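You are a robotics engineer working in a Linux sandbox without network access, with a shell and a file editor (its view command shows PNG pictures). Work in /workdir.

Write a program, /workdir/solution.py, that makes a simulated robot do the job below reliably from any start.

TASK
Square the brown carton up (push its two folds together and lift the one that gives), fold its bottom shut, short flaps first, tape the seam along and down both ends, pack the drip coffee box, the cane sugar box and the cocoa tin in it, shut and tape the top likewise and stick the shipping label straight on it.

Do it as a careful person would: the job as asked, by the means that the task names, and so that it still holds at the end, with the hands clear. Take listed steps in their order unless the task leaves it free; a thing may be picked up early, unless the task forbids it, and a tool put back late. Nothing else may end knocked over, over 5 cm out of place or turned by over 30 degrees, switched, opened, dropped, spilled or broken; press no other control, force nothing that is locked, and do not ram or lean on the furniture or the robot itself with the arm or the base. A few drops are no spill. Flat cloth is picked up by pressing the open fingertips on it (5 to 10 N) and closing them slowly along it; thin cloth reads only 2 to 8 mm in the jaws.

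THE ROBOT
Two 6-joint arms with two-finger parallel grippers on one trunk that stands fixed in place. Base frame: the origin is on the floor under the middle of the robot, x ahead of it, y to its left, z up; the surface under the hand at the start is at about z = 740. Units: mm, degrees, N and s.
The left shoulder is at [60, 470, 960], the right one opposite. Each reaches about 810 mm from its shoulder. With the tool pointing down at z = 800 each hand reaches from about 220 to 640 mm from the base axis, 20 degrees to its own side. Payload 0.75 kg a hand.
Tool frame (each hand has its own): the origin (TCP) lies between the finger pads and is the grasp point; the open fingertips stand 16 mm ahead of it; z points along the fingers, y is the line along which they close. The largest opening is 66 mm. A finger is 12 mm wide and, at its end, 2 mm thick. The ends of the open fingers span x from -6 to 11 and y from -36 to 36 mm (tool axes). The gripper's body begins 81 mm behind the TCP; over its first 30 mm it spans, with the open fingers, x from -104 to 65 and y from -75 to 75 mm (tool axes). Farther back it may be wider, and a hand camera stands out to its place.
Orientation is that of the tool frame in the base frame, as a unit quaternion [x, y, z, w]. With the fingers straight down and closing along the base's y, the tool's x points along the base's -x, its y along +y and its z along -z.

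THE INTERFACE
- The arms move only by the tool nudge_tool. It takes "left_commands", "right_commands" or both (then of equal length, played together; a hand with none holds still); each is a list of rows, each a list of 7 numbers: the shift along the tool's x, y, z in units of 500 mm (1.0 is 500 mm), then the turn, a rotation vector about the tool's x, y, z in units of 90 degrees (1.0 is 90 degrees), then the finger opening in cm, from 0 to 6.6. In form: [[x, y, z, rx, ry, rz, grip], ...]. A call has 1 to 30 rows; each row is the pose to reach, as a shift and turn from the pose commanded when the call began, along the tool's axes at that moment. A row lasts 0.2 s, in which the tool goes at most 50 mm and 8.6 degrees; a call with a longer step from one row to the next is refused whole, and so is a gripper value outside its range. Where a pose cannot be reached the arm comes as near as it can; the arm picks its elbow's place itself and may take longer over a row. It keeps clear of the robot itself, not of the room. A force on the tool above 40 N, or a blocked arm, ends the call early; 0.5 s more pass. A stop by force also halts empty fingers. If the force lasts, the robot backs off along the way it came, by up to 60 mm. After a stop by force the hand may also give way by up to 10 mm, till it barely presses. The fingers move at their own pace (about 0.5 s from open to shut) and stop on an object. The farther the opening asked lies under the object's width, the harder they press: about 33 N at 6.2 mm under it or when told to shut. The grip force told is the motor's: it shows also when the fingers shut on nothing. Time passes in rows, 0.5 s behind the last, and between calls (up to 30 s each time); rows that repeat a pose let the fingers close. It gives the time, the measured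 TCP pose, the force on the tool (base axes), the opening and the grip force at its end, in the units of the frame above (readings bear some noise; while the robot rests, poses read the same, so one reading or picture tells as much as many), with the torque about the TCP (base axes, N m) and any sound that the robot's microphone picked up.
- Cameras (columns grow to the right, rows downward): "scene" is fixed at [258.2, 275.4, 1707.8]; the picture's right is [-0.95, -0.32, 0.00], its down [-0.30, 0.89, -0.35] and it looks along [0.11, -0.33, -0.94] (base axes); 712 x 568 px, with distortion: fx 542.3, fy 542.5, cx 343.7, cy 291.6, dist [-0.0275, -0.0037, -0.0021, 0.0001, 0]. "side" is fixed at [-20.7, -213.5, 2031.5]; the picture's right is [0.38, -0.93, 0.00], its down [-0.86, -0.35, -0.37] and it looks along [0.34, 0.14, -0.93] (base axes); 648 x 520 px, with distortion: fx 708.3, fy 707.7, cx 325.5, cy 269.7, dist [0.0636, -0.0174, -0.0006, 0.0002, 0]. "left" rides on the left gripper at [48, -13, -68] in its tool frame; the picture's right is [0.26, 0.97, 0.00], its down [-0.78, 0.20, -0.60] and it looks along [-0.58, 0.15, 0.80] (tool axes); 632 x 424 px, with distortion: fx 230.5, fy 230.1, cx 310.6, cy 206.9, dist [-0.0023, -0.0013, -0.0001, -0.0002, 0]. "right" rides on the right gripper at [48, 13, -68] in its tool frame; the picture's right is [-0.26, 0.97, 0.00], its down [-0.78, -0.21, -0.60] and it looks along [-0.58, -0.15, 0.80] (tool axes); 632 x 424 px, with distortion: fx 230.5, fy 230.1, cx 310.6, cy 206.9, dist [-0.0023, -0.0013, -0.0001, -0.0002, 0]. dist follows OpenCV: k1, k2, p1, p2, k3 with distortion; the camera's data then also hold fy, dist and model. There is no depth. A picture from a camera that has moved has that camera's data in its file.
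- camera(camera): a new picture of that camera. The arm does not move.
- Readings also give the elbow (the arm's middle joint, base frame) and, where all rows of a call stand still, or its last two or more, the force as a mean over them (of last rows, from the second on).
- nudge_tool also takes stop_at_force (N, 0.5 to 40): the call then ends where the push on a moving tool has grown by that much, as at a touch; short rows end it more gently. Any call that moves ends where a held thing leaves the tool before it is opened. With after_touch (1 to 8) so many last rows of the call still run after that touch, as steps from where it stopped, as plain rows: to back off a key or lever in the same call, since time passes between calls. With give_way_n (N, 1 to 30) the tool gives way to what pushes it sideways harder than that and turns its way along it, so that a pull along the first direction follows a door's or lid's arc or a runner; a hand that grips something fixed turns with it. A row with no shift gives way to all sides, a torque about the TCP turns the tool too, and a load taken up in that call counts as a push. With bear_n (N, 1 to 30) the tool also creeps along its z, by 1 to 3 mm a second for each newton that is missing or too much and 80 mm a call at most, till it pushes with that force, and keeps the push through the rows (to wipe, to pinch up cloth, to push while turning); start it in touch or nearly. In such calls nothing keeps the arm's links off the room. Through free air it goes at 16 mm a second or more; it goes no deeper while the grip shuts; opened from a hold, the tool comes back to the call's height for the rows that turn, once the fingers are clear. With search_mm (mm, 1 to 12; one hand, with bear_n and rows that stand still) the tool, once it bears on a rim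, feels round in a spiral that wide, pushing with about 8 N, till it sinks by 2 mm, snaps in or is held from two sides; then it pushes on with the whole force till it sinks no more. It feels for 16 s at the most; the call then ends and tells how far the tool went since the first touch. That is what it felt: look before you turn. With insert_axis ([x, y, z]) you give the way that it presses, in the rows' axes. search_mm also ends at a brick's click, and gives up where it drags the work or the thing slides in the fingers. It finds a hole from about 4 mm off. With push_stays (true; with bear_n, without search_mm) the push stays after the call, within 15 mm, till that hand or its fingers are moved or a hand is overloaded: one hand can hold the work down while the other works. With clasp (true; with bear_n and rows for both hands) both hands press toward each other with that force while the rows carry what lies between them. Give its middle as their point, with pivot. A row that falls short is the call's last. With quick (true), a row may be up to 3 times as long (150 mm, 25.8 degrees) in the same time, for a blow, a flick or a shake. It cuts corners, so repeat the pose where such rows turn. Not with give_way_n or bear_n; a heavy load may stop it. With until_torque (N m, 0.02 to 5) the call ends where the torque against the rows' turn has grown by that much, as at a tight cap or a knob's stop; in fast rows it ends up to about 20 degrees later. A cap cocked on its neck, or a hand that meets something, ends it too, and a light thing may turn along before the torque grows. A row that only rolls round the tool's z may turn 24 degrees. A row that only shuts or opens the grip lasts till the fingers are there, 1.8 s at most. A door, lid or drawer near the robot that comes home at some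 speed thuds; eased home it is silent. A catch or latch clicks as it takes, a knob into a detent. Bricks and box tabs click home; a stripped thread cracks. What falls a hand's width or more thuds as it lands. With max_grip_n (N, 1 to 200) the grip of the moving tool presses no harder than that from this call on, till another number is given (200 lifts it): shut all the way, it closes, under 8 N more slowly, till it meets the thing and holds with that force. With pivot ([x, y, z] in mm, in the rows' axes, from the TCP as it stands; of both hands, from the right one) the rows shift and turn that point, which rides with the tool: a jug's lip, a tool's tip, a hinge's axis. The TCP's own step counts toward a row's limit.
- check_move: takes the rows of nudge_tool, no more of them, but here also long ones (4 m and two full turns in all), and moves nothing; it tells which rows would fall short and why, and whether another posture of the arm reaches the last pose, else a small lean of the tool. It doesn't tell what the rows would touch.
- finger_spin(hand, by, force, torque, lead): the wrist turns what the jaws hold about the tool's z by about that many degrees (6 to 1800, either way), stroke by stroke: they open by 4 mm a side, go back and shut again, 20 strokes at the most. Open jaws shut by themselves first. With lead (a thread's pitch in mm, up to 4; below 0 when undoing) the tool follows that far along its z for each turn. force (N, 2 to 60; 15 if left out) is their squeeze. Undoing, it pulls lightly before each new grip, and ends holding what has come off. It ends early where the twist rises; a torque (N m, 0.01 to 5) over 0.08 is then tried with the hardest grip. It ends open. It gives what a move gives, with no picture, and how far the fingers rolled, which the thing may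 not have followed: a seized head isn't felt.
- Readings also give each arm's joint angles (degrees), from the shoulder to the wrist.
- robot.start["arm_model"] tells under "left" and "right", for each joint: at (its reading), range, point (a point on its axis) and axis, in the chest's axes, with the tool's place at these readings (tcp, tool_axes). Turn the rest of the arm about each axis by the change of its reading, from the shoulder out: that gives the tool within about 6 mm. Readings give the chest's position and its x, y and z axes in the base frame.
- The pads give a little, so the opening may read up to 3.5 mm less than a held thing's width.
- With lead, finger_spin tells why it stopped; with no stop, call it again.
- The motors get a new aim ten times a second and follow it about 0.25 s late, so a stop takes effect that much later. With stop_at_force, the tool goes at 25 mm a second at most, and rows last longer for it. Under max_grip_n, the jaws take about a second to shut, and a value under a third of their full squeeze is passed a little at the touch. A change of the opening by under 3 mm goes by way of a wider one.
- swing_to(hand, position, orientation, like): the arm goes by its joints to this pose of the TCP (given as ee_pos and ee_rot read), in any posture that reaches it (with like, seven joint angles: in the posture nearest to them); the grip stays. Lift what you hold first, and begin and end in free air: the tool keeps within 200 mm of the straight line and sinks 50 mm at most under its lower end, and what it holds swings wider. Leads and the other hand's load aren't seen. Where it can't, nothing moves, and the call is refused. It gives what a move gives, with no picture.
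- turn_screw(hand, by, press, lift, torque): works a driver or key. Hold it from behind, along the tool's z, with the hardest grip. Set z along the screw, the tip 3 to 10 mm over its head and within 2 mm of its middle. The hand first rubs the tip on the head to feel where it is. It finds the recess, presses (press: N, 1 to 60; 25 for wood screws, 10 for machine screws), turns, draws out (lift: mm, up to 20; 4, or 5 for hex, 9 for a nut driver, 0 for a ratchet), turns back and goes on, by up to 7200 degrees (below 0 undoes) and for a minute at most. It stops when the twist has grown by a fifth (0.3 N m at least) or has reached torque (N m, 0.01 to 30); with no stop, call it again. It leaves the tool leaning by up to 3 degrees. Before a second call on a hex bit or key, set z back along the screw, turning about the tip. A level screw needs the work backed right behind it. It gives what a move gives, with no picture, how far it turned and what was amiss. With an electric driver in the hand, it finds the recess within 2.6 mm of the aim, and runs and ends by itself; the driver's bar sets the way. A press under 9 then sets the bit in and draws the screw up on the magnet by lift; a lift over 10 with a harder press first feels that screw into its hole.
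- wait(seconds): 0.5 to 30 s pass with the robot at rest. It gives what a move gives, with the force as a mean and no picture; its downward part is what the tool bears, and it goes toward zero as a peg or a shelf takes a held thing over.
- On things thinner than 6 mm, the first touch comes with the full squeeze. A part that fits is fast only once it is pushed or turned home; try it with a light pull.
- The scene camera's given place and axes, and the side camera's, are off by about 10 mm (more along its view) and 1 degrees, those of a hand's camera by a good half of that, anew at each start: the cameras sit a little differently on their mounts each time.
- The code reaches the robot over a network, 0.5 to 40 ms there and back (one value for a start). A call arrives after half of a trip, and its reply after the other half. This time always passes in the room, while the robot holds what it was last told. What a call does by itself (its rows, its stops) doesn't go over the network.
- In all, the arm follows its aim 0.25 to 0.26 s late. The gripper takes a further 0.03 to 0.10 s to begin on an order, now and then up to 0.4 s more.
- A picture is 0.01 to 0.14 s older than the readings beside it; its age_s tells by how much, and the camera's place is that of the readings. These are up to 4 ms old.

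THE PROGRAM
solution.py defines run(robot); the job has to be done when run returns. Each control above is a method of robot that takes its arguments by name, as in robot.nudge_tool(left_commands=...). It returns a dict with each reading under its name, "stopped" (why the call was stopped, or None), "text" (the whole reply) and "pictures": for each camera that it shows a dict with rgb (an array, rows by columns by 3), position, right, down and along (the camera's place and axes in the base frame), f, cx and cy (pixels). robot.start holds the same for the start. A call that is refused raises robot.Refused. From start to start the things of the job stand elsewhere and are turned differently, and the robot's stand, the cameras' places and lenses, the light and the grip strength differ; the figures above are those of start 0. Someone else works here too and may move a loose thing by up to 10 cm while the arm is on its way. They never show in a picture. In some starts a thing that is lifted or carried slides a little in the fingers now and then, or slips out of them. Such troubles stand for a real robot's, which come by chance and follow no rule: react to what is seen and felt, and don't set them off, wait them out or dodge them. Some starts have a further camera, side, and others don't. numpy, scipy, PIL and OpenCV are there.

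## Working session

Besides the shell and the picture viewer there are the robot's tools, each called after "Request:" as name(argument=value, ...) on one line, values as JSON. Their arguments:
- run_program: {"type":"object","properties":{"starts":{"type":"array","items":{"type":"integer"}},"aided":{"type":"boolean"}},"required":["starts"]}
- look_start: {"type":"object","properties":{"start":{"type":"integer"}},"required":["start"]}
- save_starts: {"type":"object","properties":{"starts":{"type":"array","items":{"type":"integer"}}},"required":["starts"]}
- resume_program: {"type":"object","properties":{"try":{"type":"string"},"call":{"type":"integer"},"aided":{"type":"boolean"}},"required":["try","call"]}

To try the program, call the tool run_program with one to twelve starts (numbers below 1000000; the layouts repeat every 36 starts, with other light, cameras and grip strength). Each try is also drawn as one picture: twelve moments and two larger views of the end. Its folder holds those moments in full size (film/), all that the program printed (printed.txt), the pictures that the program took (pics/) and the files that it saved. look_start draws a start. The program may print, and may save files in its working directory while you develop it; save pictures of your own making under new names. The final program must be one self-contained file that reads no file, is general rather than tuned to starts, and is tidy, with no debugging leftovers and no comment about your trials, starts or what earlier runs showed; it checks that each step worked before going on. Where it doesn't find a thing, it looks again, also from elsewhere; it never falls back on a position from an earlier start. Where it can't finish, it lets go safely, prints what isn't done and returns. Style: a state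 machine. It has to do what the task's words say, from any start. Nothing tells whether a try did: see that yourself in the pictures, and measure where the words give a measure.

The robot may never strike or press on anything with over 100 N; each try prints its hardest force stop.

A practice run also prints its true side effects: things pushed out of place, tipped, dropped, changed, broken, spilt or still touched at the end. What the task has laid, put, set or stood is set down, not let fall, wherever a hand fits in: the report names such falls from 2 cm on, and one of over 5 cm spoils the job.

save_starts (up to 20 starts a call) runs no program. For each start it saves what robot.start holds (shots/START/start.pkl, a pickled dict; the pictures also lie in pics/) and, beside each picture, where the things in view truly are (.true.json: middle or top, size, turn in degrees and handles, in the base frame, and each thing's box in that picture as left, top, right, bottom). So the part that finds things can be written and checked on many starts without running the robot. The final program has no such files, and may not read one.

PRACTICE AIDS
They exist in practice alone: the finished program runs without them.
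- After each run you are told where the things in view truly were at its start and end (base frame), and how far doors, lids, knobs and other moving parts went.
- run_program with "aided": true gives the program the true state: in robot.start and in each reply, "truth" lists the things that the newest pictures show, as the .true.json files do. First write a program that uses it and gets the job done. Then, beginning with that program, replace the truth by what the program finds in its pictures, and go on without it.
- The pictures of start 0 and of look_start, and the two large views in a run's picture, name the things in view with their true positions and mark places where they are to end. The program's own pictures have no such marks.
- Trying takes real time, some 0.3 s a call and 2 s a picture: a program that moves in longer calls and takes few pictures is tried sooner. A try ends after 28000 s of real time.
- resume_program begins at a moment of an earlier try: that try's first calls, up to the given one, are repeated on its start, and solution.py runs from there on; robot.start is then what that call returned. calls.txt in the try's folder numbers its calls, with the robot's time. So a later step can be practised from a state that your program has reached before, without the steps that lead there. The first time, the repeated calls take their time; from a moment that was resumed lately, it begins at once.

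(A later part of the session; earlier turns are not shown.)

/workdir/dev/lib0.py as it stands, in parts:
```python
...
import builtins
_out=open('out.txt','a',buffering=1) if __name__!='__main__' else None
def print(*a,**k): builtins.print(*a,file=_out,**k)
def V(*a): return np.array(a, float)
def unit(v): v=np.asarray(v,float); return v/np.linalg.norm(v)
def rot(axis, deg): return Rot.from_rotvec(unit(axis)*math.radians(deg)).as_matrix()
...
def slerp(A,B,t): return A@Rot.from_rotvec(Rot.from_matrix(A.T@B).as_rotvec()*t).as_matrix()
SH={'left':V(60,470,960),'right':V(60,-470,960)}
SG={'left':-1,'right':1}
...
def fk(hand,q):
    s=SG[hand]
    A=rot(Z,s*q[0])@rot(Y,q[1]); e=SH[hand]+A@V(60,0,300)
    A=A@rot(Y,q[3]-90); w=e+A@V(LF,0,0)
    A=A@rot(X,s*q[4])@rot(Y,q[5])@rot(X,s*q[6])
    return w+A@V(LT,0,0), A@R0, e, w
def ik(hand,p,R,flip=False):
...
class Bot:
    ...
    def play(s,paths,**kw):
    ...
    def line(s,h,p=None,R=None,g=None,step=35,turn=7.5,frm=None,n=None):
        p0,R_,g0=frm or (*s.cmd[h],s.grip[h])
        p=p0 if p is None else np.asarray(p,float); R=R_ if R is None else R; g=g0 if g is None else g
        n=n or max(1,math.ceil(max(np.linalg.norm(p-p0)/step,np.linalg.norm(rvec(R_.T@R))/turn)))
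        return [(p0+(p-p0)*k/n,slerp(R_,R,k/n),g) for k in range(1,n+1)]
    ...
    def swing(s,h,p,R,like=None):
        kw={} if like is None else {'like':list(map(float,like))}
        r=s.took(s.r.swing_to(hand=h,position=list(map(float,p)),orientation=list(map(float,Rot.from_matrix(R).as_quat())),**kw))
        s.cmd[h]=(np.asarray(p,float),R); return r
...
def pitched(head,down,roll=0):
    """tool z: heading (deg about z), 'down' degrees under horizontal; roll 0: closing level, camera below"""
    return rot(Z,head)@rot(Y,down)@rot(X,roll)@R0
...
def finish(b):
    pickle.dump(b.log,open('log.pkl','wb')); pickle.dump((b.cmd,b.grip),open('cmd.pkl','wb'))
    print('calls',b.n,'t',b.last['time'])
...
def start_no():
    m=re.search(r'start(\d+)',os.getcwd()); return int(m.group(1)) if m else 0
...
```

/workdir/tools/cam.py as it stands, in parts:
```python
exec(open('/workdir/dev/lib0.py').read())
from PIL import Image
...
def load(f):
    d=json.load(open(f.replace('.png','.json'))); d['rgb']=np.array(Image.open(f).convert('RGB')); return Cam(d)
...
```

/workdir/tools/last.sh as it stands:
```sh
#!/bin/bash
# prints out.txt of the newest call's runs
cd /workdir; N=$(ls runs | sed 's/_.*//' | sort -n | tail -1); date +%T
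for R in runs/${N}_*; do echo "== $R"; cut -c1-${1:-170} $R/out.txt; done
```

Request:
run_program(starts=[12,48,84,120], aided=true)

```text
start 12: the program ran to its end; ended at 66 s after 61 calls; force stops 1, the hardest at 40 N; side effects: none; picture: runs/009_start12/film.png
truly, at the start (base frame, mm): brown carton middle [433.0, -47.0, 742.0], turned -90.0 degrees; drip coffee box middle [317.0, 152.0, 761.0], turned -160.0 degrees; brown carton inside top [388.0, -47.0, 818.0], turned -90.0 degrees; cane sugar box middle [403.0, 263.0, 755.0], turned -139.0 degrees; cocoa tin middle [599.0, 94.0, 760.0], turned 92.0 degrees; shipping label middle [531.0, 258.0, 815.0], turned -90.0 degrees; label feeder middle [564.0, 258.0, 777.0], turned -90.0 degrees; brown carton back bottom flap middle [344.0, -197.0, 751.0], turned to 0.0 degrees (shut 90.0, open 0.0); brown carton front bottom flap middle [344.0, -47.0, 742.0], turned to 0.0 degrees (shut 90.0, open 0.0); brown carton left bottom flap middle [348.0, -17.0, 748.0], turned to 0.0 degrees (shut 90.0, open 0.0); brown carton back wall middle [433.0, -197.0, 751.0], turned to 178.0 degrees (shut 90.0, open 0.0); brown carton left wall middle [433.0, -17.0, 748.0], turned to 2.0 degrees (shut 90.0, open 0.0); brown carton left top flap middle [518.0, -17.0, 748.0], turned to 0.0 degrees (shut 90.0, open 0.0); brown carton back top flap middle [522.0, -197.0, 751.0], turned to 0.0 degrees (shut 90.0, open 0.0); brown carton front top flap middle [522.0, -47.0, 742.0], turned to 0.0 degrees (shut 90.0, open 0.0); scrap tray middle [423.0, 605.0, 754.0], turned -90.0 degrees
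truly, at the end (base frame, mm): brown carton middle [444.0, -20.0, 742.0], turned -86.0 degrees; drip coffee box middle [317.0, 152.0, 761.0], turned -160.0 degrees; brown carton inside top [400.0, -24.0, 818.0], turned -86.0 degrees; cane sugar box middle [403.0, 263.0, 755.0], turned -139.0 degrees; cocoa tin middle [599.0, 94.0, 760.0], turned 92.0 degrees; shipping label middle [531.0, 258.0, 815.0], turned -90.0 degrees; brown carton left wall middle [442.0, 10.0, 748.0], turned to 2.0 degrees (shut 90.0, open 0.0); brown carton right wall middle [457.0, -200.0, 744.0], turned to 2.0 degrees (shut 90.0, open 0.0); brown carton right top flap middle [542.0, -194.0, 744.0], turned to 0.1 degrees (shut 90.0, open 0.0); brown carton back wall middle [455.0, -170.0, 751.0], turned to 178.0 degrees (shut 90.0, open 0.0); brown carton left top flap middle [527.0, 16.0, 748.0], turned to 0.0 degrees (shut 90.0, open 0.0); brown carton back top flap middle [544.0, -164.0, 751.0], turned to 0.0 degrees (shut 90.0, open 0.0); brown carton left bottom flap middle [358.0, 4.0, 748.0], turned to 0.0 degrees (shut 90.0, open 0.0); brown carton front top flap middle [533.0, -14.0, 742.0], turned to 0.0 degrees (shut 90.0, open 0.0); brown carton back bottom flap middle [366.0, -176.0, 751.0], turned to 0.0 degrees (shut 90.0, open 0.0); brown carton front bottom flap middle [356.0, -27.0, 742.0], turned to 0.0 degrees (shut 90.0, open 0.0)
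truly, parts that move: brown carton back bottom flap turns from 90 (shut) to 0 (open) degrees: 0 at the start, 0 to 0 on the way, 0 at the end; brown carton front bottom flap turns from 90 (shut) to 0 (open) degrees: 0 at the start, 0 to 0 on the way, 0 at the end; brown carton left bottom flap turns from 90 (shut) to 0 (open) degrees: 0 at the start, 0 to 0 on the way, 0 at the end; brown carton back wall turns from 90 (shut) to 0 (open) degrees: 178 at the start, 178 to 178 on the way, 178 at the end; brown carton left wall turns from 90 (shut) to 0 (open) degrees: 2 at the start, 2 to 2 on the way, 2 at the end; brown carton left top flap turns from 90 (shut) to 0 (open) degrees: 0 at the start, 0 to 0 on the way, 0 at the end; brown carton back top flap turns from 90 (shut) to 0 (open) degrees: 0 at the start, 0 to 0 on the way, 0 at the end; brown carton front top flap turns from 90 (shut) to 0 (open) degrees: 0 at the start, 0 to 0 on the way, 0 at the end

start 48: the program ran to its end; ended at 75 s after 70 calls; force stops 0; side effects: none; picture: runs/009_start48/film.png
truly, at the start (base frame, mm): brown carton middle [433.0, -47.0, 742.0], turned -90.0 degrees; drip coffee box middle [317.0, 152.0, 761.0], turned -160.0 degrees; brown carton inside top [388.0, -47.0, 818.0], turned -90.0 degrees; cane sugar box middle [403.0, 263.0, 755.0], turned -139.0 degrees; cocoa tin middle [599.0, 94.0, 760.0], turned 92.0 degrees; shipping label middle [531.0, 258.0, 815.0], turned -90.0 degrees; brown carton back bottom flap middle [344.0, -197.0, 751.0], turned to 0.0 degrees (shut 90.0, open 0.0); brown carton front bottom flap middle [344.0, -47.0, 742.0], turned to 0.0 degrees (shut 90.0, open 0.0); brown carton left bottom flap middle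 [348.0, -17.0, 748.0], turned to 0.0 degrees (shut 90.0, open 0.0); brown carton back wall middle [433.0, -197.0, 751.0], turned to 178.0 degrees (shut 90.0, open 0.0); brown carton right bottom flap middle [348.0, -227.0, 744.0], turned to -0.0 degrees (shut 90.0, open 0.0); brown carton left wall middle [433.0, -17.0, 748.0], turned to 2.0 degrees (shut 90.0, open 0.0); brown carton right wall middle [433.0, -227.0, 744.0], turned to 2.0 degrees (shut 90.0, open 0.0); label feeder middle [564.0, 258.0, 777.0], turned -90.0 degrees; brown carton back top flap middle [522.0, -197.0, 751.0], turned to 0.0 degrees (shut 90.0, open 0.0); brown carton left top flap middle [518.0, -17.0, 748.0], turned to 0.0 degrees (shut 90.0, open 0.0)
truly, at the end (base frame, mm): brown carton middle [473.0, -7.0, 742.0], turned -84.0 degrees; drip coffee box middle [317.0, 152.0, 761.0], turned -160.0 degrees; brown carton inside top [429.0, -12.0, 818.0], turned -84.0 degrees; cane sugar box middle [403.0, 263.0, 755.0], turned -139.0 degrees; cocoa tin middle [615.0, 99.0, 760.0], turned 88.0 degrees; shipping label middle [531.0, 258.0, 815.0], turned -90.0 degrees; brown carton left wall middle [470.0, 23.0, 748.0], turned to 2.0 degrees (shut 90.0, open 0.0); brown carton left top flap middle [554.0, 33.0, 748.0], turned to 0.0 degrees (shut 90.0, open 0.0); brown carton right wall middle [494.0, -186.0, 744.0], turned to 2.0 degrees (shut 90.0, open 0.0); brown carton right top flap middle [578.0, -176.0, 744.0], turned to 0.0 degrees (shut 90.0, open 0.0); brown carton back wall middle [490.0, -155.0, 751.0], turned to 178.0 degrees (shut 90.0, open 0.0); brown carton front top flap middle [562.0, 4.0, 742.0], turned to 0.1 degrees (shut 90.0, open 0.0); brown carton right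 bottom flap middle [409.0, -195.0, 744.0], turned to 0.0 degrees (shut 90.0, open 0.0); brown carton left bottom flap middle [386.0, 14.0, 748.0], turned to 0.0 degrees (shut 90.0, open 0.0); brown carton back top flap middle [579.0, -145.0, 751.0], turned to 0.0 degrees (shut 90.0, open 0.0); label feeder middle [564.0, 258.0, 777.0], turned -90.0 degrees
truly, parts that move: brown carton back bottom flap turns from 90 (shut) to 0 (open) degrees: 0 at the start, 0 to 0 on the way, 0 at the end; brown carton front bottom flap turns from 90 (shut) to 0 (open) degrees: 0 at the start, 0 to 0 on the way, 0 at the end; brown carton left bottom flap turns from 90 (shut) to 0 (open) degrees: 0 at the start, 0 to 0 on the way, 0 at the end; brown carton back wall turns from 90 (shut) to 0 (open) degrees: 178 at the start, 178 to 178 on the way, 178 at the end; brown carton right bottom flap turns from 90 (shut) to 0 (open) degrees: -0 at the start, -0 to -0 on the way, 0 at the end; brown carton left wall turns from 90 (shut) to 0 (open) degrees: 2 at the start, 2 to 2 on the way, 2 at the end; brown carton right wall turns from 90 (shut) to 0 (open) degrees: 2 at the start, 2 to 2 on the way, 2 at the end; brown carton back top flap turns from 90 (shut) to 0 (open) degrees: 0 at the start, 0 to 0 on the way, 0 at the end

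start 84: the program ran to its end; ended at 27 s after 26 calls; force stops 0; side effects: mo carton right is still touched; mo carton back bottom is still touched; picture: runs/009_start84/film.png
truly, at the start (base frame, mm): drip coffee box middle [317.0, 152.0, 761.0], turned -160.0 degrees; brown carton inside top [388.0, -47.0, 818.0], turned -90.0 degrees; cane sugar box middle [403.0, 263.0, 755.0], turned -139.0 degrees; cocoa tin middle [599.0, 94.0, 760.0], turned 92.0 degrees; shipping label middle [531.0, 258.0, 815.0], turned -90.0 degrees; brown carton back bottom flap middle [344.0, -197.0, 751.0], turned to 0.0 degrees (shut 90.0, open 0.0); brown carton front bottom flap middle [344.0, -47.0, 742.0], turned to 0.0 degrees (shut 90.0, open 0.0); brown carton left bottom flap middle [348.0, -17.0, 748.0], turned to 0.0 degrees (shut 90.0, open 0.0); brown carton back wall middle [433.0, -197.0, 751.0], turned to 178.0 degrees (shut 90.0, open 0.0); brown carton left wall middle [433.0, -17.0, 748.0], turned to 2.0 degrees (shut 90.0, open 0.0); brown carton back top flap middle [522.0, -197.0, 751.0], turned to 0.0 degrees (shut 90.0, open 0.0); brown carton front top flap middle [522.0, -47.0, 742.0], turned to 0.0 degrees (shut 90.0, open 0.0); brown carton left top flap middle [518.0, -17.0, 748.0], turned to 0.0 degrees (shut 90.0, open 0.0); label feeder middle [564.0, 258.0, 777.0], turned -90.0 degrees; red tape gun middle [457.0, -458.0, 769.0], turned 10.0 degrees
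truly, at the end (base frame, mm): brown carton middle [434.0, -39.0, 782.0], turned -88.0 degrees; drip coffee box middle [317.0, 152.0, 761.0], turned -160.0 degrees; brown carton inside top [367.0, -40.0, 840.0], turned -88.0 degrees; cane sugar box middle [403.0, 263.0, 755.0], turned -139.0 degrees; cocoa tin middle [599.0, 94.0, 760.0], turned 92.0 degrees; shipping label middle [531.0, 258.0, 815.0], turned -90.0 degrees; brown carton right wall middle [441.0, -219.0, 787.0], turned to 2.0 degrees (shut 90.0, open 0.0); brown carton front bottom flap middle [350.0, -43.0, 754.0], turned to 1.5 degrees (shut 90.0, open 0.0); brown carton right bottom flap middle [361.0, -222.0, 759.0], turned to -2.2 degrees (shut 90.0, open 0.0); brown carton left bottom flap middle [350.0, -12.0, 761.0], turned to -1.0 degrees (shut 90.0, open 0.0); brown carton back bottom flap middle [354.0, -192.0, 763.0], turned to 2.8 degrees (shut 90.0, open 0.0); brown carton back wall middle [437.0, -188.0, 793.0], turned to 178.0 degrees (shut 90.0, open 0.0); brown carton right top flap middle [521.0, -215.0, 815.0], turned to -0.0 degrees (shut 90.0, open 0.0); brown carton left wall middle [431.0, -9.0, 788.0], turned to 2.0 degrees (shut 90.0, open 0.0); brown carton back top flap middle [521.0, -184.0, 822.0], turned to 0.0 degrees (shut 90.0, open 0.0); red tape gun middle [457.0, -458.0, 769.0], turned 10.0 degrees
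truly, parts that move: brown carton back bottom flap turns from 90 (shut) to 0 (open) degrees: 0 at the start, 0 to 2.8 on the way, 2.8 at the end; brown carton front bottom flap turns from 90 (shut) to 0 (open) degrees: 0 at the start, 0 to 1.5 on the way, 1.5 at the end; brown carton left bottom flap turns from 90 (shut) to 0 (open) degrees: 0 at the start, -1 to 0 on the way, -1 at the end; brown carton back wall turns from 90 (shut) to 0 (open) degrees: 178 at the start, 178 to 178 on the way, 178 at the end; brown carton left wall turns from 90 (shut) to 0 (open) degrees: 2 at the start, 2 to 2 on the way, 2 at the end; brown carton back top flap turns from 90 (shut) to 0 (open) degrees: 0 at the start, 0 to 0 on the way, 0 at the end; brown carton front top flap turns from 90 (shut) to 0 (open) degrees: 0 at the start, 0 to 0 on the way, 0 at the end; brown carton left top flap turns from 90 (shut) to 0 (open) degrees: 0 at the start, 0 to 0 on the way, 0 at the end

start 120: the program ran to its end; ended at 52 s after 43 calls; force stops 0; side effects: none; picture: runs/009_start120/film.png
truly, at the start (base frame, mm): brown carton middle [433.0, -47.0, 742.0], turned -90.0 degrees; drip coffee box middle [317.0, 152.0, 761.0], turned -160.0 degrees; brown carton inside top [388.0, -47.0, 818.0], turned -90.0 degrees; cane sugar box middle [403.0, 263.0, 755.0], turned -139.0 degrees; cocoa tin middle [599.0, 94.0, 760.0], turned 92.0 degrees; shipping label middle [531.0, 258.0, 815.0], turned -90.0 degrees; brown carton front bottom flap middle [344.0, -47.0, 742.0], turned to 0.0 degrees (shut 90.0, open 0.0); brown carton left bottom flap middle [348.0, -17.0, 748.0], turned to 0.0 degrees (shut 90.0, open 0.0); brown carton back bottom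 flap middle [344.0, -197.0, 751.0], turned to 0.0 degrees (shut 90.0, open 0.0); brown carton left wall middle [433.0, -17.0, 748.0], turned to 2.0 degrees (shut 90.0, open 0.0); brown carton back wall middle [433.0, -197.0, 751.0], turned to 178.0 degrees (shut 90.0, open 0.0); brown carton left top flap middle [518.0, -17.0, 748.0], turned to 0.0 degrees (shut 90.0, open 0.0); brown carton front top flap middle [522.0, -47.0, 742.0], turned to 0.0 degrees (shut 90.0, open 0.0); brown carton back top flap middle [522.0, -197.0, 751.0], turned to 0.0 degrees (shut 90.0, open 0.0); label feeder middle [564.0, 258.0, 777.0], turned -90.0 degrees
truly, at the end (base frame, mm): brown carton middle [464.0, -43.0, 742.0], turned -73.0 degrees; drip coffee box middle [317.0, 152.0, 761.0], turned -160.0 degrees; brown carton inside top [421.0, -56.0, 818.0], turned -73.0 degrees; cane sugar box middle [403.0, 263.0, 755.0], turned -139.0 degrees; cocoa tin middle [599.0, 94.0, 760.0], turned 92.0 degrees; shipping label middle [531.0, 258.0, 815.0], turned -90.0 degrees; brown carton right wall middle [515.0, -216.0, 744.0], turned to 2.0 degrees (shut 90.0, open 0.0); brown carton front bottom flap middle [379.0, -69.0, 742.0], turned to 0.1 degrees (shut 90.0, open 0.0); brown carton back wall middle [507.0, -187.0, 751.0], turned to 178.0 degrees (shut 90.0, open 0.0); brown carton left bottom flap middle [374.0, -39.0, 748.0], turned to 0.1 degrees (shut 90.0, open 0.0); brown carton right top flap middle [597.0, -191.0, 744.0], turned to -0.1 degrees (shut 90.0, open 0.0); brown carton back bottom flap middle [422.0, -212.0, 751.0], turned to -0.6 degrees (shut 90.0, open 0.0); brown carton back top flap middle [592.0, -161.0, 751.0], turned to 0.2 degrees (shut 90.0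, open 0.0); brown carton right bottom flap middle [434.0, -240.0, 744.0], turned to 0.1 degrees (shut 90.0, open 0.0); brown carton left wall middle [455.0, -14.0, 748.0], turned to 2.0 degrees (shut 90.0, open 0.0); red tape gun middle [455.0, -456.0, 769.0], turned -1.0 degrees
truly, parts that move: brown carton front bottom flap turns from 90 (shut) to 0 (open) degrees: 0 at the start, 0 to 0.1 on the way, 0.1 at the end; brown carton left bottom flap turns from 90 (shut) to 0 (open) degrees: 0 at the start, 0 to 0.1 on the way, 0.1 at the end; brown carton back bottom flap turns from 90 (shut) to 0 (open) degrees: 0 at the start, -5.3 to 0 on the way, -0.6 at the end; brown carton left wall turns from 90 (shut) to 0 (open) degrees: 2 at the start, 2 to 2 on the way, 2 at the end; brown carton back wall turns from 90 (shut) to 0 (open) degrees: 178 at the start, 178 to 178 on the way, 178 at the end; brown carton left top flap turns from 90 (shut) to 0 (open) degrees: 0 at the start, 0 to 0 on the way, 0 at the end; brown carton front top flap turns from 90 (shut) to 0 (open) degrees: 0 at the start, 0 to 0 on the way, -0 at the end; brown carton back top flap turns from 90 (shut) to 0 (open) degrees: 0 at the start, 0 to 0.2 on the way, 0.2 at the end
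```

```bash
cd /workdir; tools/last.sh
```

```text
16:42:53
== runs/009_start12
    z [-0.1 -0.9] gap 368 [-1.8 -2.   1.8] [-6.2  5.1  8.8]
    z [-0.1 -1.3] gap 352 [-3.2 -3.7  1.8] [-2.9  4.2  5.1]
    z [-0.2 -2.2] gap 348 [ -5.2 -18.5   8.5] [-9.3 15.1 11.5]
STOP stopped in row 2 (left hand): the force on the tool passed its limit at 40 
a 0 F 0 gap 347 angles [2.0, 2.0, 2.0, 2.0] tilt 2 F [ 3.7  0.5 -3.3]
    z [-0.2 -1.4] gap 359 [-4.3 -0.9  1.7] [-2.7  3.   8. ]
    z [-0.2 -1.4] gap 336 [-4.1 -0.9  1.9] [-3.6  3.   6.6]
b 0 F -1 gap 324 angles [2.0, 2.0, 2.0, 2.0] tilt 0 F [ 2.5 -0.3 -2.4]
    z [-1.3 -0.3] gap 359 [-4.5 -0.7  1.5] [-0.7  0.9  1.6]
    z [-1.7 -0.9] gap 336 [-2.9 -1.1  1.9] [-0.8 -0.2  0.5]
c 0 F -1 gap 324 angles [2.0, 2.0, 2.0, 2.0] tilt 0 F [ 2.  -0.7 -2.8]
calls 61 t 66.0
== runs/009_start120
[9 t=13.7]  r p [ 303.4 -168.3  780.8] d [-17.9   0.8   0.1] dR [-0.9  1.   1.9] F [-20.6 -10.2  24.6] g 65.3
[ 309.5 -175.3  745.7] [-0.8 -0.9 -4.3]   <> carton [436.0, -49.0, 742.0] -89.0 0 bw=178 lw=2
[ 312.2 -175.4  751.8] [-0.4  0.3 -6. ]   <> carton [437.0, -49.0, 742.0] -89.0 0 bbf=-2 bw=178 lw=2
[ 316.1 -176.7  758.2] [-1.1  0.4 -5.4]   <> carton [438.0, -49.0, 744.0] -88.0 1 bbf=-3 bw=178 lw=2
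[ 322.9 -179.4  765.7] [-1.5 -0.9 -5. ]   <> carton [441.0, -49.0, 747.0] -87.0 3 bbf=-4 bw=178 lw=2
[ 332.3 -180.8  771.9] [-3.3 -2.2 -4.8]   <> carton [445.0, -48.0, 750.0] -84.0 4 bbf=-4 bw=178 lw=2
[ 341.8 -180.2  779. ] [-2.6 -2.2 -4.8]   <> carton [449.0, -47.0, 753.0] -82.0 6 bbf=-4 bw=178 lw=2
[ 353.3 -181.2  782.9] [-3.2 -2.9 -4.9]   <> carton [454.0, -46.0, 755.0] -79.0 7 bbf=-4 bw=178 lw=2
[ 364.5 -181.5  785.4] [-1.8 -2.4 -5. ]   <> carton [459.0, -44.0, 756.0] -77.0 8 bbf=-5 bw=178 lw=2
[ 378.  -179.8  791.3] [-4.1 -4.5 -0.5]   <> carton [465.0, -41.0, 760.0] -73.0 10 bbf=-5 bw=178 lw=2
   <free> carton [464.0, -43.0, 742.0] -73.0 0 bw=178 lw=2
   <> carton [464.0, -43.0, 742.0] -73.0 0 bw=178 lw=2
   <pin> carton [464.0, -43.0, 742.0] -73.0 0 bw=178 lw=2
   <under> carton [464.0, -43.0, 742.0] -73.0 0 bw=178 lw=2
[ 537.2 -276.2  760.4] [ 0.3  0.  -3.3]   <> carton [464.0, -43.0, 742.0] -73.0 0 bw=178 lw=2
[ 537.7 -273.1  770.6] [ 1.5  0.6 -3.2]   <> carton [464.0, -43.0, 742.0] -73.0 0 bw=178 lw=2
[ 537.8 -270.2  779. ] [ 1.2 -0.7 -2.7]   <> carton [464.0, -43.0, 742.0] -73.0 0 bw=178 lw=2
[ 537.6 -270.   787.6] [-1.4 -0.4 -3.1]   <> carton [464.0, -43.0, 742.0] -73.0 0 bw=178 lw=2
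calls 43 t 51.5
== runs/009_start48
    z [-0.1  3. ] gap 365 [-1.9 -1.2 -1.7] [-2.5  3.   6.6]
    z [0.  5.7] gap 353 [-3.4 -6.2  0.1] [-2.2  4.   8.2]
    z [-0.2  8.8] gap 347 [ -6.5 -20.1   8.9] [-9.7 19.1 13.5]
STOP stopped in row 2 (right hand): the arm was blocked (hand on something outsi
a 3 F -0 gap 347 angles [2.0, 2.0, 2.0, 2.0] tilt 0 F [ 4.  -0.1 -3. ]
    z [0.1 9.8] gap 361 [-3.  -1.5  0.9] [-5.2  4.2  6.9]
    z [ 0.1 12.7] gap 338 [-3.4 -1.8  2.2] [-3.9  4.1  6.8]
b 5 F -3 gap 327 angles [2.0, 2.0, 2.0, 2.0] tilt 0 F [ 0.8 -0.2 -3.1]
    z [-3.   6.3] gap 356 [-4.1 -1.3  3.1] [-2.2  1.7  1.9]
    z [-3.6  5.6] gap 350 [-4.2 -6.6  3.4] [-2.2  3.2  3. ]
    z [-4.4  6.4] gap 348 [ -6.2 -17.7   8.3] [-9.6 16.  10.2]
STOP stopped in row 2 (right hand): the arm was blocked (hand on something outsi
c 3 F -0 gap 348 angles [2.0, 2.0, 2.0, 2.0] tilt 0 F [ 4.8  0.1 -3.1]
calls 70 t 75.3
== runs/009_start84
[4 t=7.5]  l p [294.7 -95.3 780.6] d [1.8 7.4 0. ] dR [1.1 0.2 0.2] F [-0.4  1.1  2.2] g 65.3
[297.3 -90.1 749.6] 6.199999999999932   <> carton [433.0, -47.0, 742.0] -90.0 0 bw=178 lw=2
[306.4 -89.7 751.5] 8.100000000000023   <> carton [433.0, -47.0, 742.0] -90.0 0 bw=178 lw=2
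[314.4 -92.2 755.6] 12.199999999999932   <> carton [439.0, -49.0, 742.0] -90.0 0 bw=178 lw=2
[326.9 -92.6 759.5] 16.100000000000023   <> carton [439.0, -49.0, 742.0] -90.0 0 bw=178 lw=2
[15 t=15.6]  l p [331.8 -97.7 792.1] d [-1.1  5.  10.6] dR [ 0.8 -0.1 -0.3] F [-2.9  6.6  6.5] g 65.0
   <> carton [439.0, -49.0, 742.0] -90.0 0 bw=178 lw=2
   <under> carton [439.0, -47.0, 742.0] -89.0 0 bw=178 lw=2
[ 407.1 -295.1  736.9] [ 2.  -0.7 -5.2]   <> carton [438.0, -42.0, 743.0] -89.0 0 bbf=1 bw=178 lw=2 rbf=-1
[ 408.9 -294.   746.5] [ 3.7 -1.  -5.2]   <> carton [438.0, -41.0, 750.0] -89.0 4 bbf=3 bw=178 fbf=2 lbf=-1 lw=2 rbf=-2
[ 410.5 -293.2  755.7] [ 4.7 -0.5 -5.9]   <> carton [437.0, -40.0, 765.0] -88.0 11 bbf=3 bw=178 fbf=2 lbf=-1 lw=2 rbf=-2
[ 411.6 -292.5  766.2] [ 4.4 -2.3 -6. ]   <> carton [434.0, -39.0, 782.0] -88.0 19 bbf=3 bw=178 fbf=2 lbf=-1 lw=2 rbf=-2
calls 26 t 27.1
```

```bash
cd /workdir; cat > dev/e6.py <<'E'
def run(robot):
    b=Bot(robot); s=start_no(); rng=np.random.default_rng(s); data=[]
    base=[(V(420,150,1000),pitched(-30,80)),(V(400,80,950),pitched(-80,35,-90)),(V(480,330,1020),pitched(0,55)),(V(330,200,930),pitched(-60,10,0))]
    M=np.diag([1,-1,1.])
    for p,R in base:
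        P={'left':(p,R),'right':(M@p,M@R@M)}
        for h in SH: b.swing(h,*P[h])
        for k in range(12):
            a=[40,12,5][k%3]; path={}
            for h in SH:
                c=P[h] if k%3==0 else b.cmd[h]
                l=b.line(h,c[0]+rng.uniform(-a,a,3),Rot.from_rotvec(np.radians(rng.uniform(-a,a,3)/4)).as_matrix()@c[1],step=25)
                path[h]=l
            b.play(path)
    finish(b)
E
cat dev/lib0.py dev/e6.py > solution.py
```

```text
(no output)
```

Request:
run_program(starts=[12,48])

```text
start 12: the program ran to its end; ended at 63 s after 56 calls; force stops 0; side effects: none; picture: runs/010_start12/film.png
truly, at the start (base frame, mm): brown carton middle [433.0, -47.0, 742.0], turned -90.0 degrees; drip coffee box middle [317.0, 152.0, 761.0], turned -160.0 degrees; brown carton inside top [388.0, -47.0, 818.0], turned -90.0 degrees; cane sugar box middle [403.0, 263.0, 755.0], turned -139.0 degrees; cocoa tin middle [599.0, 94.0, 760.0], turned 92.0 degrees; shipping label middle [531.0, 258.0, 815.0], turned -90.0 degrees; label feeder middle [564.0, 258.0, 777.0], turned -90.0 degrees; brown carton back bottom flap middle [344.0, -197.0, 751.0], turned to 0.0 degrees (shut 90.0, open 0.0); brown carton front bottom flap middle [344.0, -47.0, 742.0], turned to 0.0 degrees (shut 90.0, open 0.0); brown carton left bottom flap middle [348.0, -17.0, 748.0], turned to 0.0 degrees (shut 90.0, open 0.0); brown carton back wall middle [433.0, -197.0, 751.0], turned to 178.0 degrees (shut 90.0, open 0.0); brown carton left wall middle [433.0, -17.0, 748.0], turned to 2.0 degrees (shut 90.0, open 0.0); brown carton left top flap middle [518.0, -17.0, 748.0], turned to 0.0 degrees (shut 90.0, open 0.0); brown carton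 back top flap middle [522.0, -197.0, 751.0], turned to 0.0 degrees (shut 90.0, open 0.0); brown carton front top flap middle [522.0, -47.0, 742.0], turned to 0.0 degrees (shut 90.0, open 0.0); scrap tray middle [423.0, 605.0, 754.0], turned -90.0 degrees
truly, at the end (base frame, mm): brown carton middle [433.0, -47.0, 742.0], turned -90.0 degrees; drip coffee box middle [317.0, 152.0, 761.0], turned -160.0 degrees; brown carton inside top [388.0, -47.0, 818.0], turned -90.0 degrees; cane sugar box middle [403.0, 263.0, 755.0], turned -139.0 degrees; cocoa tin middle [599.0, 94.0, 760.0], turned 92.0 degrees; shipping label middle [531.0, 258.0, 815.0], turned -90.0 degrees; brown carton back bottom flap middle [344.0, -197.0, 751.0], turned to 0.0 degrees (shut 90.0, open 0.0); brown carton back wall middle [433.0, -197.0, 751.0], turned to 178.0 degrees (shut 90.0, open 0.0); brown carton back top flap middle [522.0, -197.0, 751.0], turned to 0.0 degrees (shut 90.0, open 0.0); label feeder middle [564.0, 258.0, 777.0], turned -90.0 degrees; brown carton front bottom flap middle [344.0, -47.0, 742.0], turned to 0.0 degrees (shut 90.0, open 0.0); brown carton left bottom flap middle [348.0, -17.0, 748.0], turned to 0.0 degrees (shut 90.0, open 0.0); brown carton left wall middle [433.0, -17.0, 748.0], turned to 2.0 degrees (shut 90.0, open 0.0); red tape gun middle [457.0, -458.0, 769.0], turned 10.0 degrees; brown carton front top flap middle [522.0, -47.0, 742.0], turned to 0.0 degrees (shut 90.0, open 0.0); brown carton left top flap middle [518.0, -17.0, 748.0], turned to 0.0 degrees (shut 90.0, open 0.0)
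truly, parts that move: brown carton back bottom flap turns from 90 (shut) to 0 (open) degrees: 0 at the start, 0 to 0 on the way, 0 at the end; brown carton front bottom flap turns from 90 (shut) to 0 (open) degrees: 0 at the start, 0 to 0 on the way, 0 at the end; brown carton left bottom flap turns from 90 (shut) to 0 (open) degrees: 0 at the start, 0 to 0 on the way, 0 at the end; brown carton back wall turns from 90 (shut) to 0 (open) degrees: 178 at the start, 178 to 178 on the way, 178 at the end; brown carton left wall turns from 90 (shut) to 0 (open) degrees: 2 at the start, 2 to 2 on the way, 2 at the end; brown carton left top flap turns from 90 (shut) to 0 (open) degrees: 0 at the start, 0 to 0 on the way, 0 at the end; brown carton back top flap turns from 90 (shut) to 0 (open) degrees: 0 at the start, 0 to 0 on the way, 0 at the end; brown carton front top flap turns from 90 (shut) to 0 (open) degrees: 0 at the start, 0 to 0 on the way, 0 at the end

start 48: the program ran to its end; ended at 62 s after 56 calls; force stops 0; side effects: none; picture: runs/010_start48/film.png
truly, at the start (base frame, mm): brown carton middle [433.0, -47.0, 742.0], turned -90.0 degrees; drip coffee box middle [317.0, 152.0, 761.0], turned -160.0 degrees; brown carton inside top [388.0, -47.0, 818.0], turned -90.0 degrees; cane sugar box middle [403.0, 263.0, 755.0], turned -139.0 degrees; cocoa tin middle [599.0, 94.0, 760.0], turned 92.0 degrees; shipping label middle [531.0, 258.0, 815.0], turned -90.0 degrees; brown carton back bottom flap middle [344.0, -197.0, 751.0], turned to 0.0 degrees (shut 90.0, open 0.0); brown carton front bottom flap middle [344.0, -47.0, 742.0], turned to 0.0 degrees (shut 90.0, open 0.0); brown carton left bottom flap middle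 [348.0, -17.0, 748.0], turned to 0.0 degrees (shut 90.0, open 0.0); brown carton back wall middle [433.0, -197.0, 751.0], turned to 178.0 degrees (shut 90.0, open 0.0); brown carton right bottom flap middle [348.0, -227.0, 744.0], turned to -0.0 degrees (shut 90.0, open 0.0); brown carton left wall middle [433.0, -17.0, 748.0], turned to 2.0 degrees (shut 90.0, open 0.0); brown carton right wall middle [433.0, -227.0, 744.0], turned to 2.0 degrees (shut 90.0, open 0.0); label feeder middle [564.0, 258.0, 777.0], turned -90.0 degrees; brown carton back top flap middle [522.0, -197.0, 751.0], turned to 0.0 degrees (shut 90.0, open 0.0); brown carton left top flap middle [518.0, -17.0, 748.0], turned to 0.0 degrees (shut 90.0, open 0.0)
truly, at the end (base frame, mm): brown carton middle [433.0, -47.0, 742.0], turned -90.0 degrees; drip coffee box middle [317.0, 152.0, 761.0], turned -160.0 degrees; brown carton inside top [388.0, -47.0, 818.0], turned -90.0 degrees; cane sugar box middle [403.0, 263.0, 755.0], turned -139.0 degrees; cocoa tin middle [599.0, 94.0, 760.0], turned 92.0 degrees; shipping label middle [531.0, 258.0, 815.0], turned -90.0 degrees; brown carton back bottom flap middle [344.0, -197.0, 751.0], turned to 0.0 degrees (shut 90.0, open 0.0); brown carton right bottom flap middle [348.0, -227.0, 744.0], turned to -0.0 degrees (shut 90.0, open 0.0); brown carton back wall middle [433.0, -197.0, 751.0], turned to 178.0 degrees (shut 90.0, open 0.0); brown carton right wall middle [433.0, -227.0, 744.0], turned to 2.0 degrees (shut 90.0, open 0.0); brown carton front bottom flap middle [344.0, -47.0, 742.0], turned to 0.0 degrees (shut 90.0, open 0.0); brown carton left bottom flap middle [348.0, -17.0, 748.0], turned to 0.0 degrees (shut 90.0, open 0.0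); brown carton back top flap middle [522.0, -197.0, 751.0], turned to 0.0 degrees (shut 90.0, open 0.0); brown carton right top flap middle [518.0, -227.0, 744.0], turned to -0.0 degrees (shut 90.0, open 0.0); brown carton left wall middle [433.0, -17.0, 748.0], turned to 2.0 degrees (shut 90.0, open 0.0); label feeder middle [564.0, 258.0, 777.0], turned -90.0 degrees
truly, parts that move: brown carton back bottom flap turns from 90 (shut) to 0 (open) degrees: 0 at the start, 0 to 0 on the way, 0 at the end; brown carton front bottom flap turns from 90 (shut) to 0 (open) degrees: 0 at the start, 0 to 0 on the way, 0 at the end; brown carton left bottom flap turns from 90 (shut) to 0 (open) degrees: 0 at the start, 0 to 0 on the way, 0 at the end; brown carton back wall turns from 90 (shut) to 0 (open) degrees: 178 at the start, 178 to 178 on the way, 178 at the end; brown carton right bottom flap turns from 90 (shut) to 0 (open) degrees: -0 at the start, -0 to -0 on the way, -0 at the end; brown carton left wall turns from 90 (shut) to 0 (open) degrees: 2 at the start, 2 to 2 on the way, 2 at the end; brown carton right wall turns from 90 (shut) to 0 (open) degrees: 2 at the start, 2 to 2 on the way, 2 at the end; brown carton back top flap turns from 90 (shut) to 0 (open) degrees: 0 at the start, 0 to 0 on the way, 0 at the end
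```

```bash
cd /workdir; cat > tools/jf.py <<'E'
exec(open('/workdir/dev/lib0.py').read().replace("open('out.txt','a',buffering=1)","None"))
import sys,glob
np.set_printoptions(precision=2)
J=[0,1,3,4,5,6]
for d in sys.argv[1:]:
  L=pickle.load(open(d+'/log.pkl','rb'))
  for h in SH:
    rows=[];prev=None
    for cmd,r,kw in L:
        qm=V(*r[h+'_joint angles']); qs=[ik(h,*cmd[h],f) for f in(0,1)]
        qc=min(qs,key=lambda q:np.abs(q-qm).sum())
        if prev is not None: rows.append(np.r_[(qm-qc)[J],(qc-prev[0])[J],(qm-prev[1])[J],qm[J]])
        prev=(qc,qm)
    A=np.array(rows); print(d,h)
    for j in range(6):
        e=A[:,j]; dm=A[:,12+j]; up=dm>.25; dn=dm<-.25
        print(' J',j+1,'up %.2f+-%.2f  down %.2f+-%.2f  stuck range %.2f..%.2f n=%d'%(e[up].mean(),e[up].std(),e[dn].mean(),e[dn].std(),e[~up&~dn].min(),e[~up&~dn].max(),(~up&~dn).sum()))
    if h=='left':
      for a in A[:14]: print(a[:6],a[6:12],a[12:18])
E
python tools/jf.py runs/010_start12 runs/010_start48 | cut -c1-150
```

```text
runs/010_start12 left
 J 1 up -0.34+-0.18  down 0.30+-0.09  stuck range -0.59..0.44 n=13
 J 2 up 0.27+-0.25  down 1.56+-0.25  stuck range 0.03..1.21 n=15
 J 3 up -0.05+-0.24  down 0.86+-0.21  stuck range -0.02..1.33 n=9
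 J 4 up -0.31+-0.29  down 0.19+-0.28  stuck range -0.03..0.23 n=5
 J 5 up 0.04+-0.32  down 0.35+-0.31  stuck range -0.00..0.43 n=2
 J 6 up -0.43+-0.34  down 0.42+-0.25  stuck range -0.20..0.58 n=9
[-0.33  1.59 -0.11  0.18  0.49 -0.42] [ 1.89 -0.78  1.5  -1.36 -1.24  4.99] [ 1.3 -0.7  1.5 -0.7 -1.4  4. ]
[-0.39  1.53  0.04  0.12  0.26 -0.12] [ 0.25 -0.94  0.85 -0.84  0.53 -0.2 ] [ 0.2 -1.   1.  -0.9  0.3  0.1]
[-0.36  0.42  0.86  0.2   0.   -0.24] [ 2.67  3.11 -4.32 -5.78  7.76  4.33] [ 2.7  2.  -3.5 -5.7  7.5  4.2]
[-0.48  1.65  0.3   0.33  0.29 -0.59] [ 0.12 -1.63  0.56 -0.83 -0.79  3.15] [ 0.  -0.4  0.  -0.7 -0.5  2.8]
[-0.13  0.7   1.11  0.23 -0.15 -0.  ] [-0.35  0.86 -1.12 -0.01  0.74 -0.59] [ 0.  -0.1 -0.3 -0.1  0.3  0. ]
[ 0.32  0.49  0.99  0.05 -0.45  0.49] [ -5.54  15.41 -23.28   1.28  16.49 -14.69] [ -5.1  15.2 -23.4   1.1  16.2 -14.2]
[ 0.02  1.8   0.32  0.09 -0.44  0.26] [ 0.29 -1.81  1.97 -0.94  1.39  0.03] [ 0.  -0.5  1.3 -0.9  1.4 -0.2]
[ 0.44  1.11  1.33  0.1  -0.37  0.52] [-0.51  0.69 -1.   -0.02  1.43 -0.55] [-0.1  0.   0.   0.   1.5 -0.3]
[ 0.    0.85 -0.13  0.18  0.38 -0.37] [ 0.43  0.26  3.16  3.32 -6.35 13.09] [ 0.   0.   1.7  3.4 -5.6 12.2]
[ 0.19  2.02 -0.3   0.11  0.3   0.4 ] [-0.19 -4.77  9.47 -0.03 -8.02 -2.87] [ 0.  -3.6  9.3 -0.1 -8.1 -2.1]
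[ 0.29  1.97 -0.13 -0.02  0.36  0.04] [-0.4  -1.35  2.13  0.13 -2.26  0.36] [-0.3 -1.4  2.3  0.  -2.2  0. ]
[ 0.2   0.33  0.02 -0.47 -0.23  0.52] [ -8.41   1.94  25.45  85.15 -21.21 -29.89] [ -8.5   0.3  25.6  84.7 -21.8 -29.4]
[-0.46  0.4   0.21 -0.29 -0.07  0.3 ] [ 1.66  1.73  1.01  7.82 -2.36 -8.48] [ 1.   1.8  1.2  8.  -2.2 -8.7]
[-0.2   0.91  0.   -0.54 -0.33  0.7 ] [-0.16 -0.52  1.01  0.85  0.95 -1.8 ] [ 0.1  0.   0.8  0.6  0.7 -1.4]
runs/010_start12 right
 J 1 up -0.24+-0.19  down 0.30+-0.13  stuck range -0.52..0.36 n=11
 J 2 up 0.34+-0.15  down 1.28+-0.51  stuck range 0.11..1.77 n=14
 J 3 up -0.05+-0.29  down 0.99+-0.29  stuck range 0.25..1.22 n=10
 J 4 up -0.38+-0.43  down 0.13+-0.43  stuck range -0.13..0.05 n=2
 J 5 up -0.05+-0.23  down 0.23+-0.34  stuck range -0.02..0.35 n=4
 J 6 up -0.49+-0.44  down 0.36+-0.36  stuck range -0.32..0.45 n=5
runs/010_start48 left
 J 1 up -0.31+-0.20  down 0.30+-0.12  stuck range -0.46..0.56 n=19
 J 2 up 0.36+-0.22  down 1.36+-0.41  stuck range 0.12..1.84 n=16
 J 3 up -0.02+-0.29  down 0.88+-0.21  stuck range -0.28..1.06 n=13
 J 4 up -0.35+-0.31  down 0.08+-0.27  stuck range -0.84..0.07 n=4
 J 5 up -0.01+-0.30  down 0.33+-0.33  stuck range -0.28..0.15 n=7
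 J 6 up -0.34+-0.30  down 0.42+-0.30  stuck range -0.11..0.09 n=2
[-0.1   0.44  0.2  -0.21  0.22 -0.56] [-0.23  0.6   0.5   1.28 -0.93  0.98] [ 0.   0.4  0.   0.9 -0.9  0.9]
[ 0.09  1.84 -0.28 -0.06  0.48  0.09] [-0.19 -1.3   1.28  0.25 -1.06 -0.55] [ 0.   0.1  0.8  0.4 -0.8  0.1]
[ 0.47  0.55  0.8  -0.24  0.42  0.54] [ -2.58   7.69  -6.18   1.27  -3.34 -15.15] [ -2.2   6.4  -5.1   1.1  -3.4 -14.7]
[-0.32  0.57  0.89  0.2  -0.01 -0.49] [ 1.28  3.38 -5.1  -2.14  4.13  4.33] [ 0.5  3.4 -5.  -1.7  3.7  3.3]
[ 0.56  0.48  1.05 -0.38  0.03  0.67] [-0.87  0.29 -0.66  1.08  0.17 -2.16] [ 0.   0.2 -0.5  0.5  0.2 -1. ]
[-0.24  1.95 -0.06 -0.06  0.21 -0.45] [  7.5  -11.27  10.21  -0.12  -2.08  20.12] [ 6.7 -9.8  9.1  0.2 -1.9 19. ]
[-0.22  1.76  0.25  0.19 -0.14 -0.17] [ 2.07 -0.71  1.29 -1.86 -0.25  2.02] [ 2.1 -0.9  1.6 -1.6 -0.6  2.3]
[-0.27  1.36  0.84  0.07  0.11 -0.65] [ 0.05  0.4  -0.59  0.12 -0.75  0.97] [ 0.   0.   0.   0.  -0.5  0.5]
[ 0.15  0.45  1.11 -0.41 -0.23  0.44] [-14.52   3.51  -9.37  10.47   5.94 -28.98] [-14.1   2.6  -9.1  10.    5.6 -27.9]
[ 0.39  0.63  0.78 -0.25 -0.04  0.23] [-0.24  1.03 -1.67  3.45  0.81 -1.7 ] [ 0.   1.2 -2.   3.6  1.  -1.9]
[ 0.29  0.62  0.79 -0.13  0.06  0.35] [-0.29  0.81 -0.91  1.17  0.1  -1.52] [-0.4  0.8 -0.9  1.3  0.2 -1.4]
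[-0.35  1.77 -0.07 -0.2   0.08 -0.63] [  4.13 -17.25  49.66  59.18 -49.52   3.68] [  3.5 -16.1  48.8  59.1 -49.5   2.7]
[ 0.02  1.23  0.72 -0.17 -0.28 -0.04] [-0.37  0.54 -0.79 -4.63  0.56  2.72] [ 0.   0.   0.  -4.6  0.2  3.3]
[-0.12  1.84 -0.25 -0.18  0.62 -0.15] [ 0.14 -0.61  1.67  1.21 -1.6  -1.19] [ 0.   0.   0.7  1.2 -0.7 -1.3]
runs/010_start48 right
 J 1 up -0.33+-0.15  down 0.31+-0.11  stuck range -0.50..0.53 n=16
 J 2 up 0.48+-0.33  down 1.38+-0.49  stuck range 0.20..2.07 n=14
 J 3 up -0.02+-0.29  down 1.00+-0.22  stuck range -0.33..1.20 n=13
 J 4 up -0.35+-0.40  down 0.03+-0.38  stuck range -0.50..0.09 n=7
 J 5 up 0.01+-0.24  down 0.26+-0.26  stuck range -0.04..0.42 n=3
 J 6 up -0.24+-0.34  down 0.29+-0.30  stuck range -0.37..0.53 n=6
```

```bash
cd /workdir; cat > tools/jf2.py <<'E'
exec(open('/workdir/dev/lib0.py').read().replace("open('out.txt','a',buffering=1)","None"))
import sys,glob
np.set_printoptions(precision=2)
J=[0,1,3,4,5,6]
def axes(h,q):
    s=SG[h]; A=rot(Z,s*q[0]); ay=A@Y; p,R,e,w=fk(h,q); f=unit(w-e); B=A@rot(Y,q[1]+q[3]-90)@rot(X,s*q[4])
    return [s*Z,ay,ay,s*f,B@Y,s*R[:,2]],[SH[h],SH[h],e,w,w,w],p,R,e,w
def feats(h,q):
    ax,pt,p,R,e,w=axes(h,q); F=np.zeros((6,4))
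    for j in range(6):
        for k,c in enumerate([e,w,p,p+100*R[:,0]]):
            if k==0 and j>1 or k==1 and j>2: continue
            F[j,k]=ax[j]@np.cross(c-pt[j],-Z)/300
        F[j,3]-=F[j,2]
    return F
D=[]
for d in sys.argv[1:]:
  L=pickle.load(open(d+'/log.pkl','rb'))
  for h in SH:
    prev=None
    for i,(cmd,r,kw) in enumerate(L):
        qm=V(*r[h+'_joint angles']); fl=min((0,1),key=lambda f:np.abs(ik(h,*cmd[h],f)-qm).sum())
        if prev is not None and i%12:
            path=np.array([ik(h,prev[0][0]*(1-t)+cmd[h][0]*t,slerp(prev[0][1],cmd[h][1],t),fl)[J] for t in np.linspace(0,1,9)])
            D.append((d,h,i,path,prev[1][J],qm[J],feats(h,qm)))
        prev=(cmd[h],qm)
RES=[]
for j in range(6):
    def res(x):
        o=[]
        for d,h,i,path,q0,q1,F in D:
            q=q0[j]; s=F[j]@x[1:5]; f=x[0]+x[5]*abs(s)
            for c in path[1:,j]: q=np.clip(q,c+s-f,c+s+f)
            o.append(q1[j]-q)
        return np.r_[o,x[1:]*.03]
    r=least_squares(res,[.4,0,0,.3,0,0],loss='soft_l1',f_scale=.1); e=res(r.x)[:-5]; RES.append(e)
    print(j+1,r.x,'rms %.3f'%e.std(),'lag1 %.2f'%np.corrcoef(e[1:],e[:-1])[0,1])
RES=np.array(RES); print(np.corrcoef(RES)); print(RES[:,:22].T)
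E
python tools/jf2.py runs/010_start12 runs/010_start48 | cut -c1-150
```

```text
1 [0.34 0.   0.   0.   0.   0.  ] rms 0.106 lag1 0.20
2 [0.13 0.19 0.64 0.16 0.43 0.51] rms 0.136 lag1 0.17
3 [ 0.36 -0.    0.57  0.05  0.38  0.36] rms 0.172 lag1 0.19
4 [ 0.22 -0.    0.    0.92  0.01  0.12] rms 0.297 lag1 -0.04
5 [ 0.18 -0.   -0.    0.55 -0.16 -0.04] rms 0.217 lag1 0.12
6 [ 0.44 -0.   -0.    0.   -0.28 -0.98] rms 0.288 lag1 0.03
[[ 1.    0.04  0.1   0.1  -0.01  0.04]
 [ 0.04  1.   -0.39  0.1   0.03 -0.14]
 [ 0.1  -0.39  1.    0.14 -0.62 -0.1 ]
 [ 0.1   0.1   0.14  1.   -0.03 -0.78]
 [-0.01  0.03 -0.62 -0.03  1.    0.  ]
 [ 0.04 -0.14 -0.1  -0.78  0.    1.  ]]
[[ 0.01 -0.04 -0.06 -0.02  0.17  0.01]
 [-0.04 -0.07  0.09 -0.09  0.29  0.1 ]
 [-0.02  0.06 -0.15 -0.07  0.07  0.2 ]
 [-0.13  0.02  0.    0.06  0.01 -0.15]
 [-0.09 -0.1   0.1  -0.04 -0.09 -0.08]
 [-0.03  0.01 -0.03  0.19 -0.33  0.06]
 [ 0.   -0.18  0.37 -0.19 -0.31 -0.14]
 [ 0.09  0.    0.31  0.   -0.23  0.09]
 [ 0.05  0.   -0.09  0.38  0.14  0.07]
 [ 0.    0.14 -0.25 -0.1   0.04 -0.04]
 [-0.05  0.12 -0.08  0.    0.1   0.  ]
 [-0.12  0.02  0.34  0.26 -0.08 -0.14]
 [ 0.    0.    0.14  0.01  0.01  0.26]
 [ 0.04 -0.1   0.31  0.47 -0.07 -0.19]
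 [-0.04  0.   -0.    0.03 -0.01 -0.21]
 [-0.04  0.13  0.06  0.35  0.2  -0.37]
 [ 0.04  0.26 -0.16 -0.05  0.1   0.15]
 [ 0.07  0.09 -0.01  0.01  0.14 -0.07]
 [ 0.13 -0.1   0.1   0.25 -0.17  0.06]
 [-0.08  0.14  0.03  0.97  0.05 -0.95]
 [ 0.15 -0.1   0.1   0.04 -0.37 -0.03]
 [ 0.12  0.   -0.12  0.05  0.22  0.03]]
```

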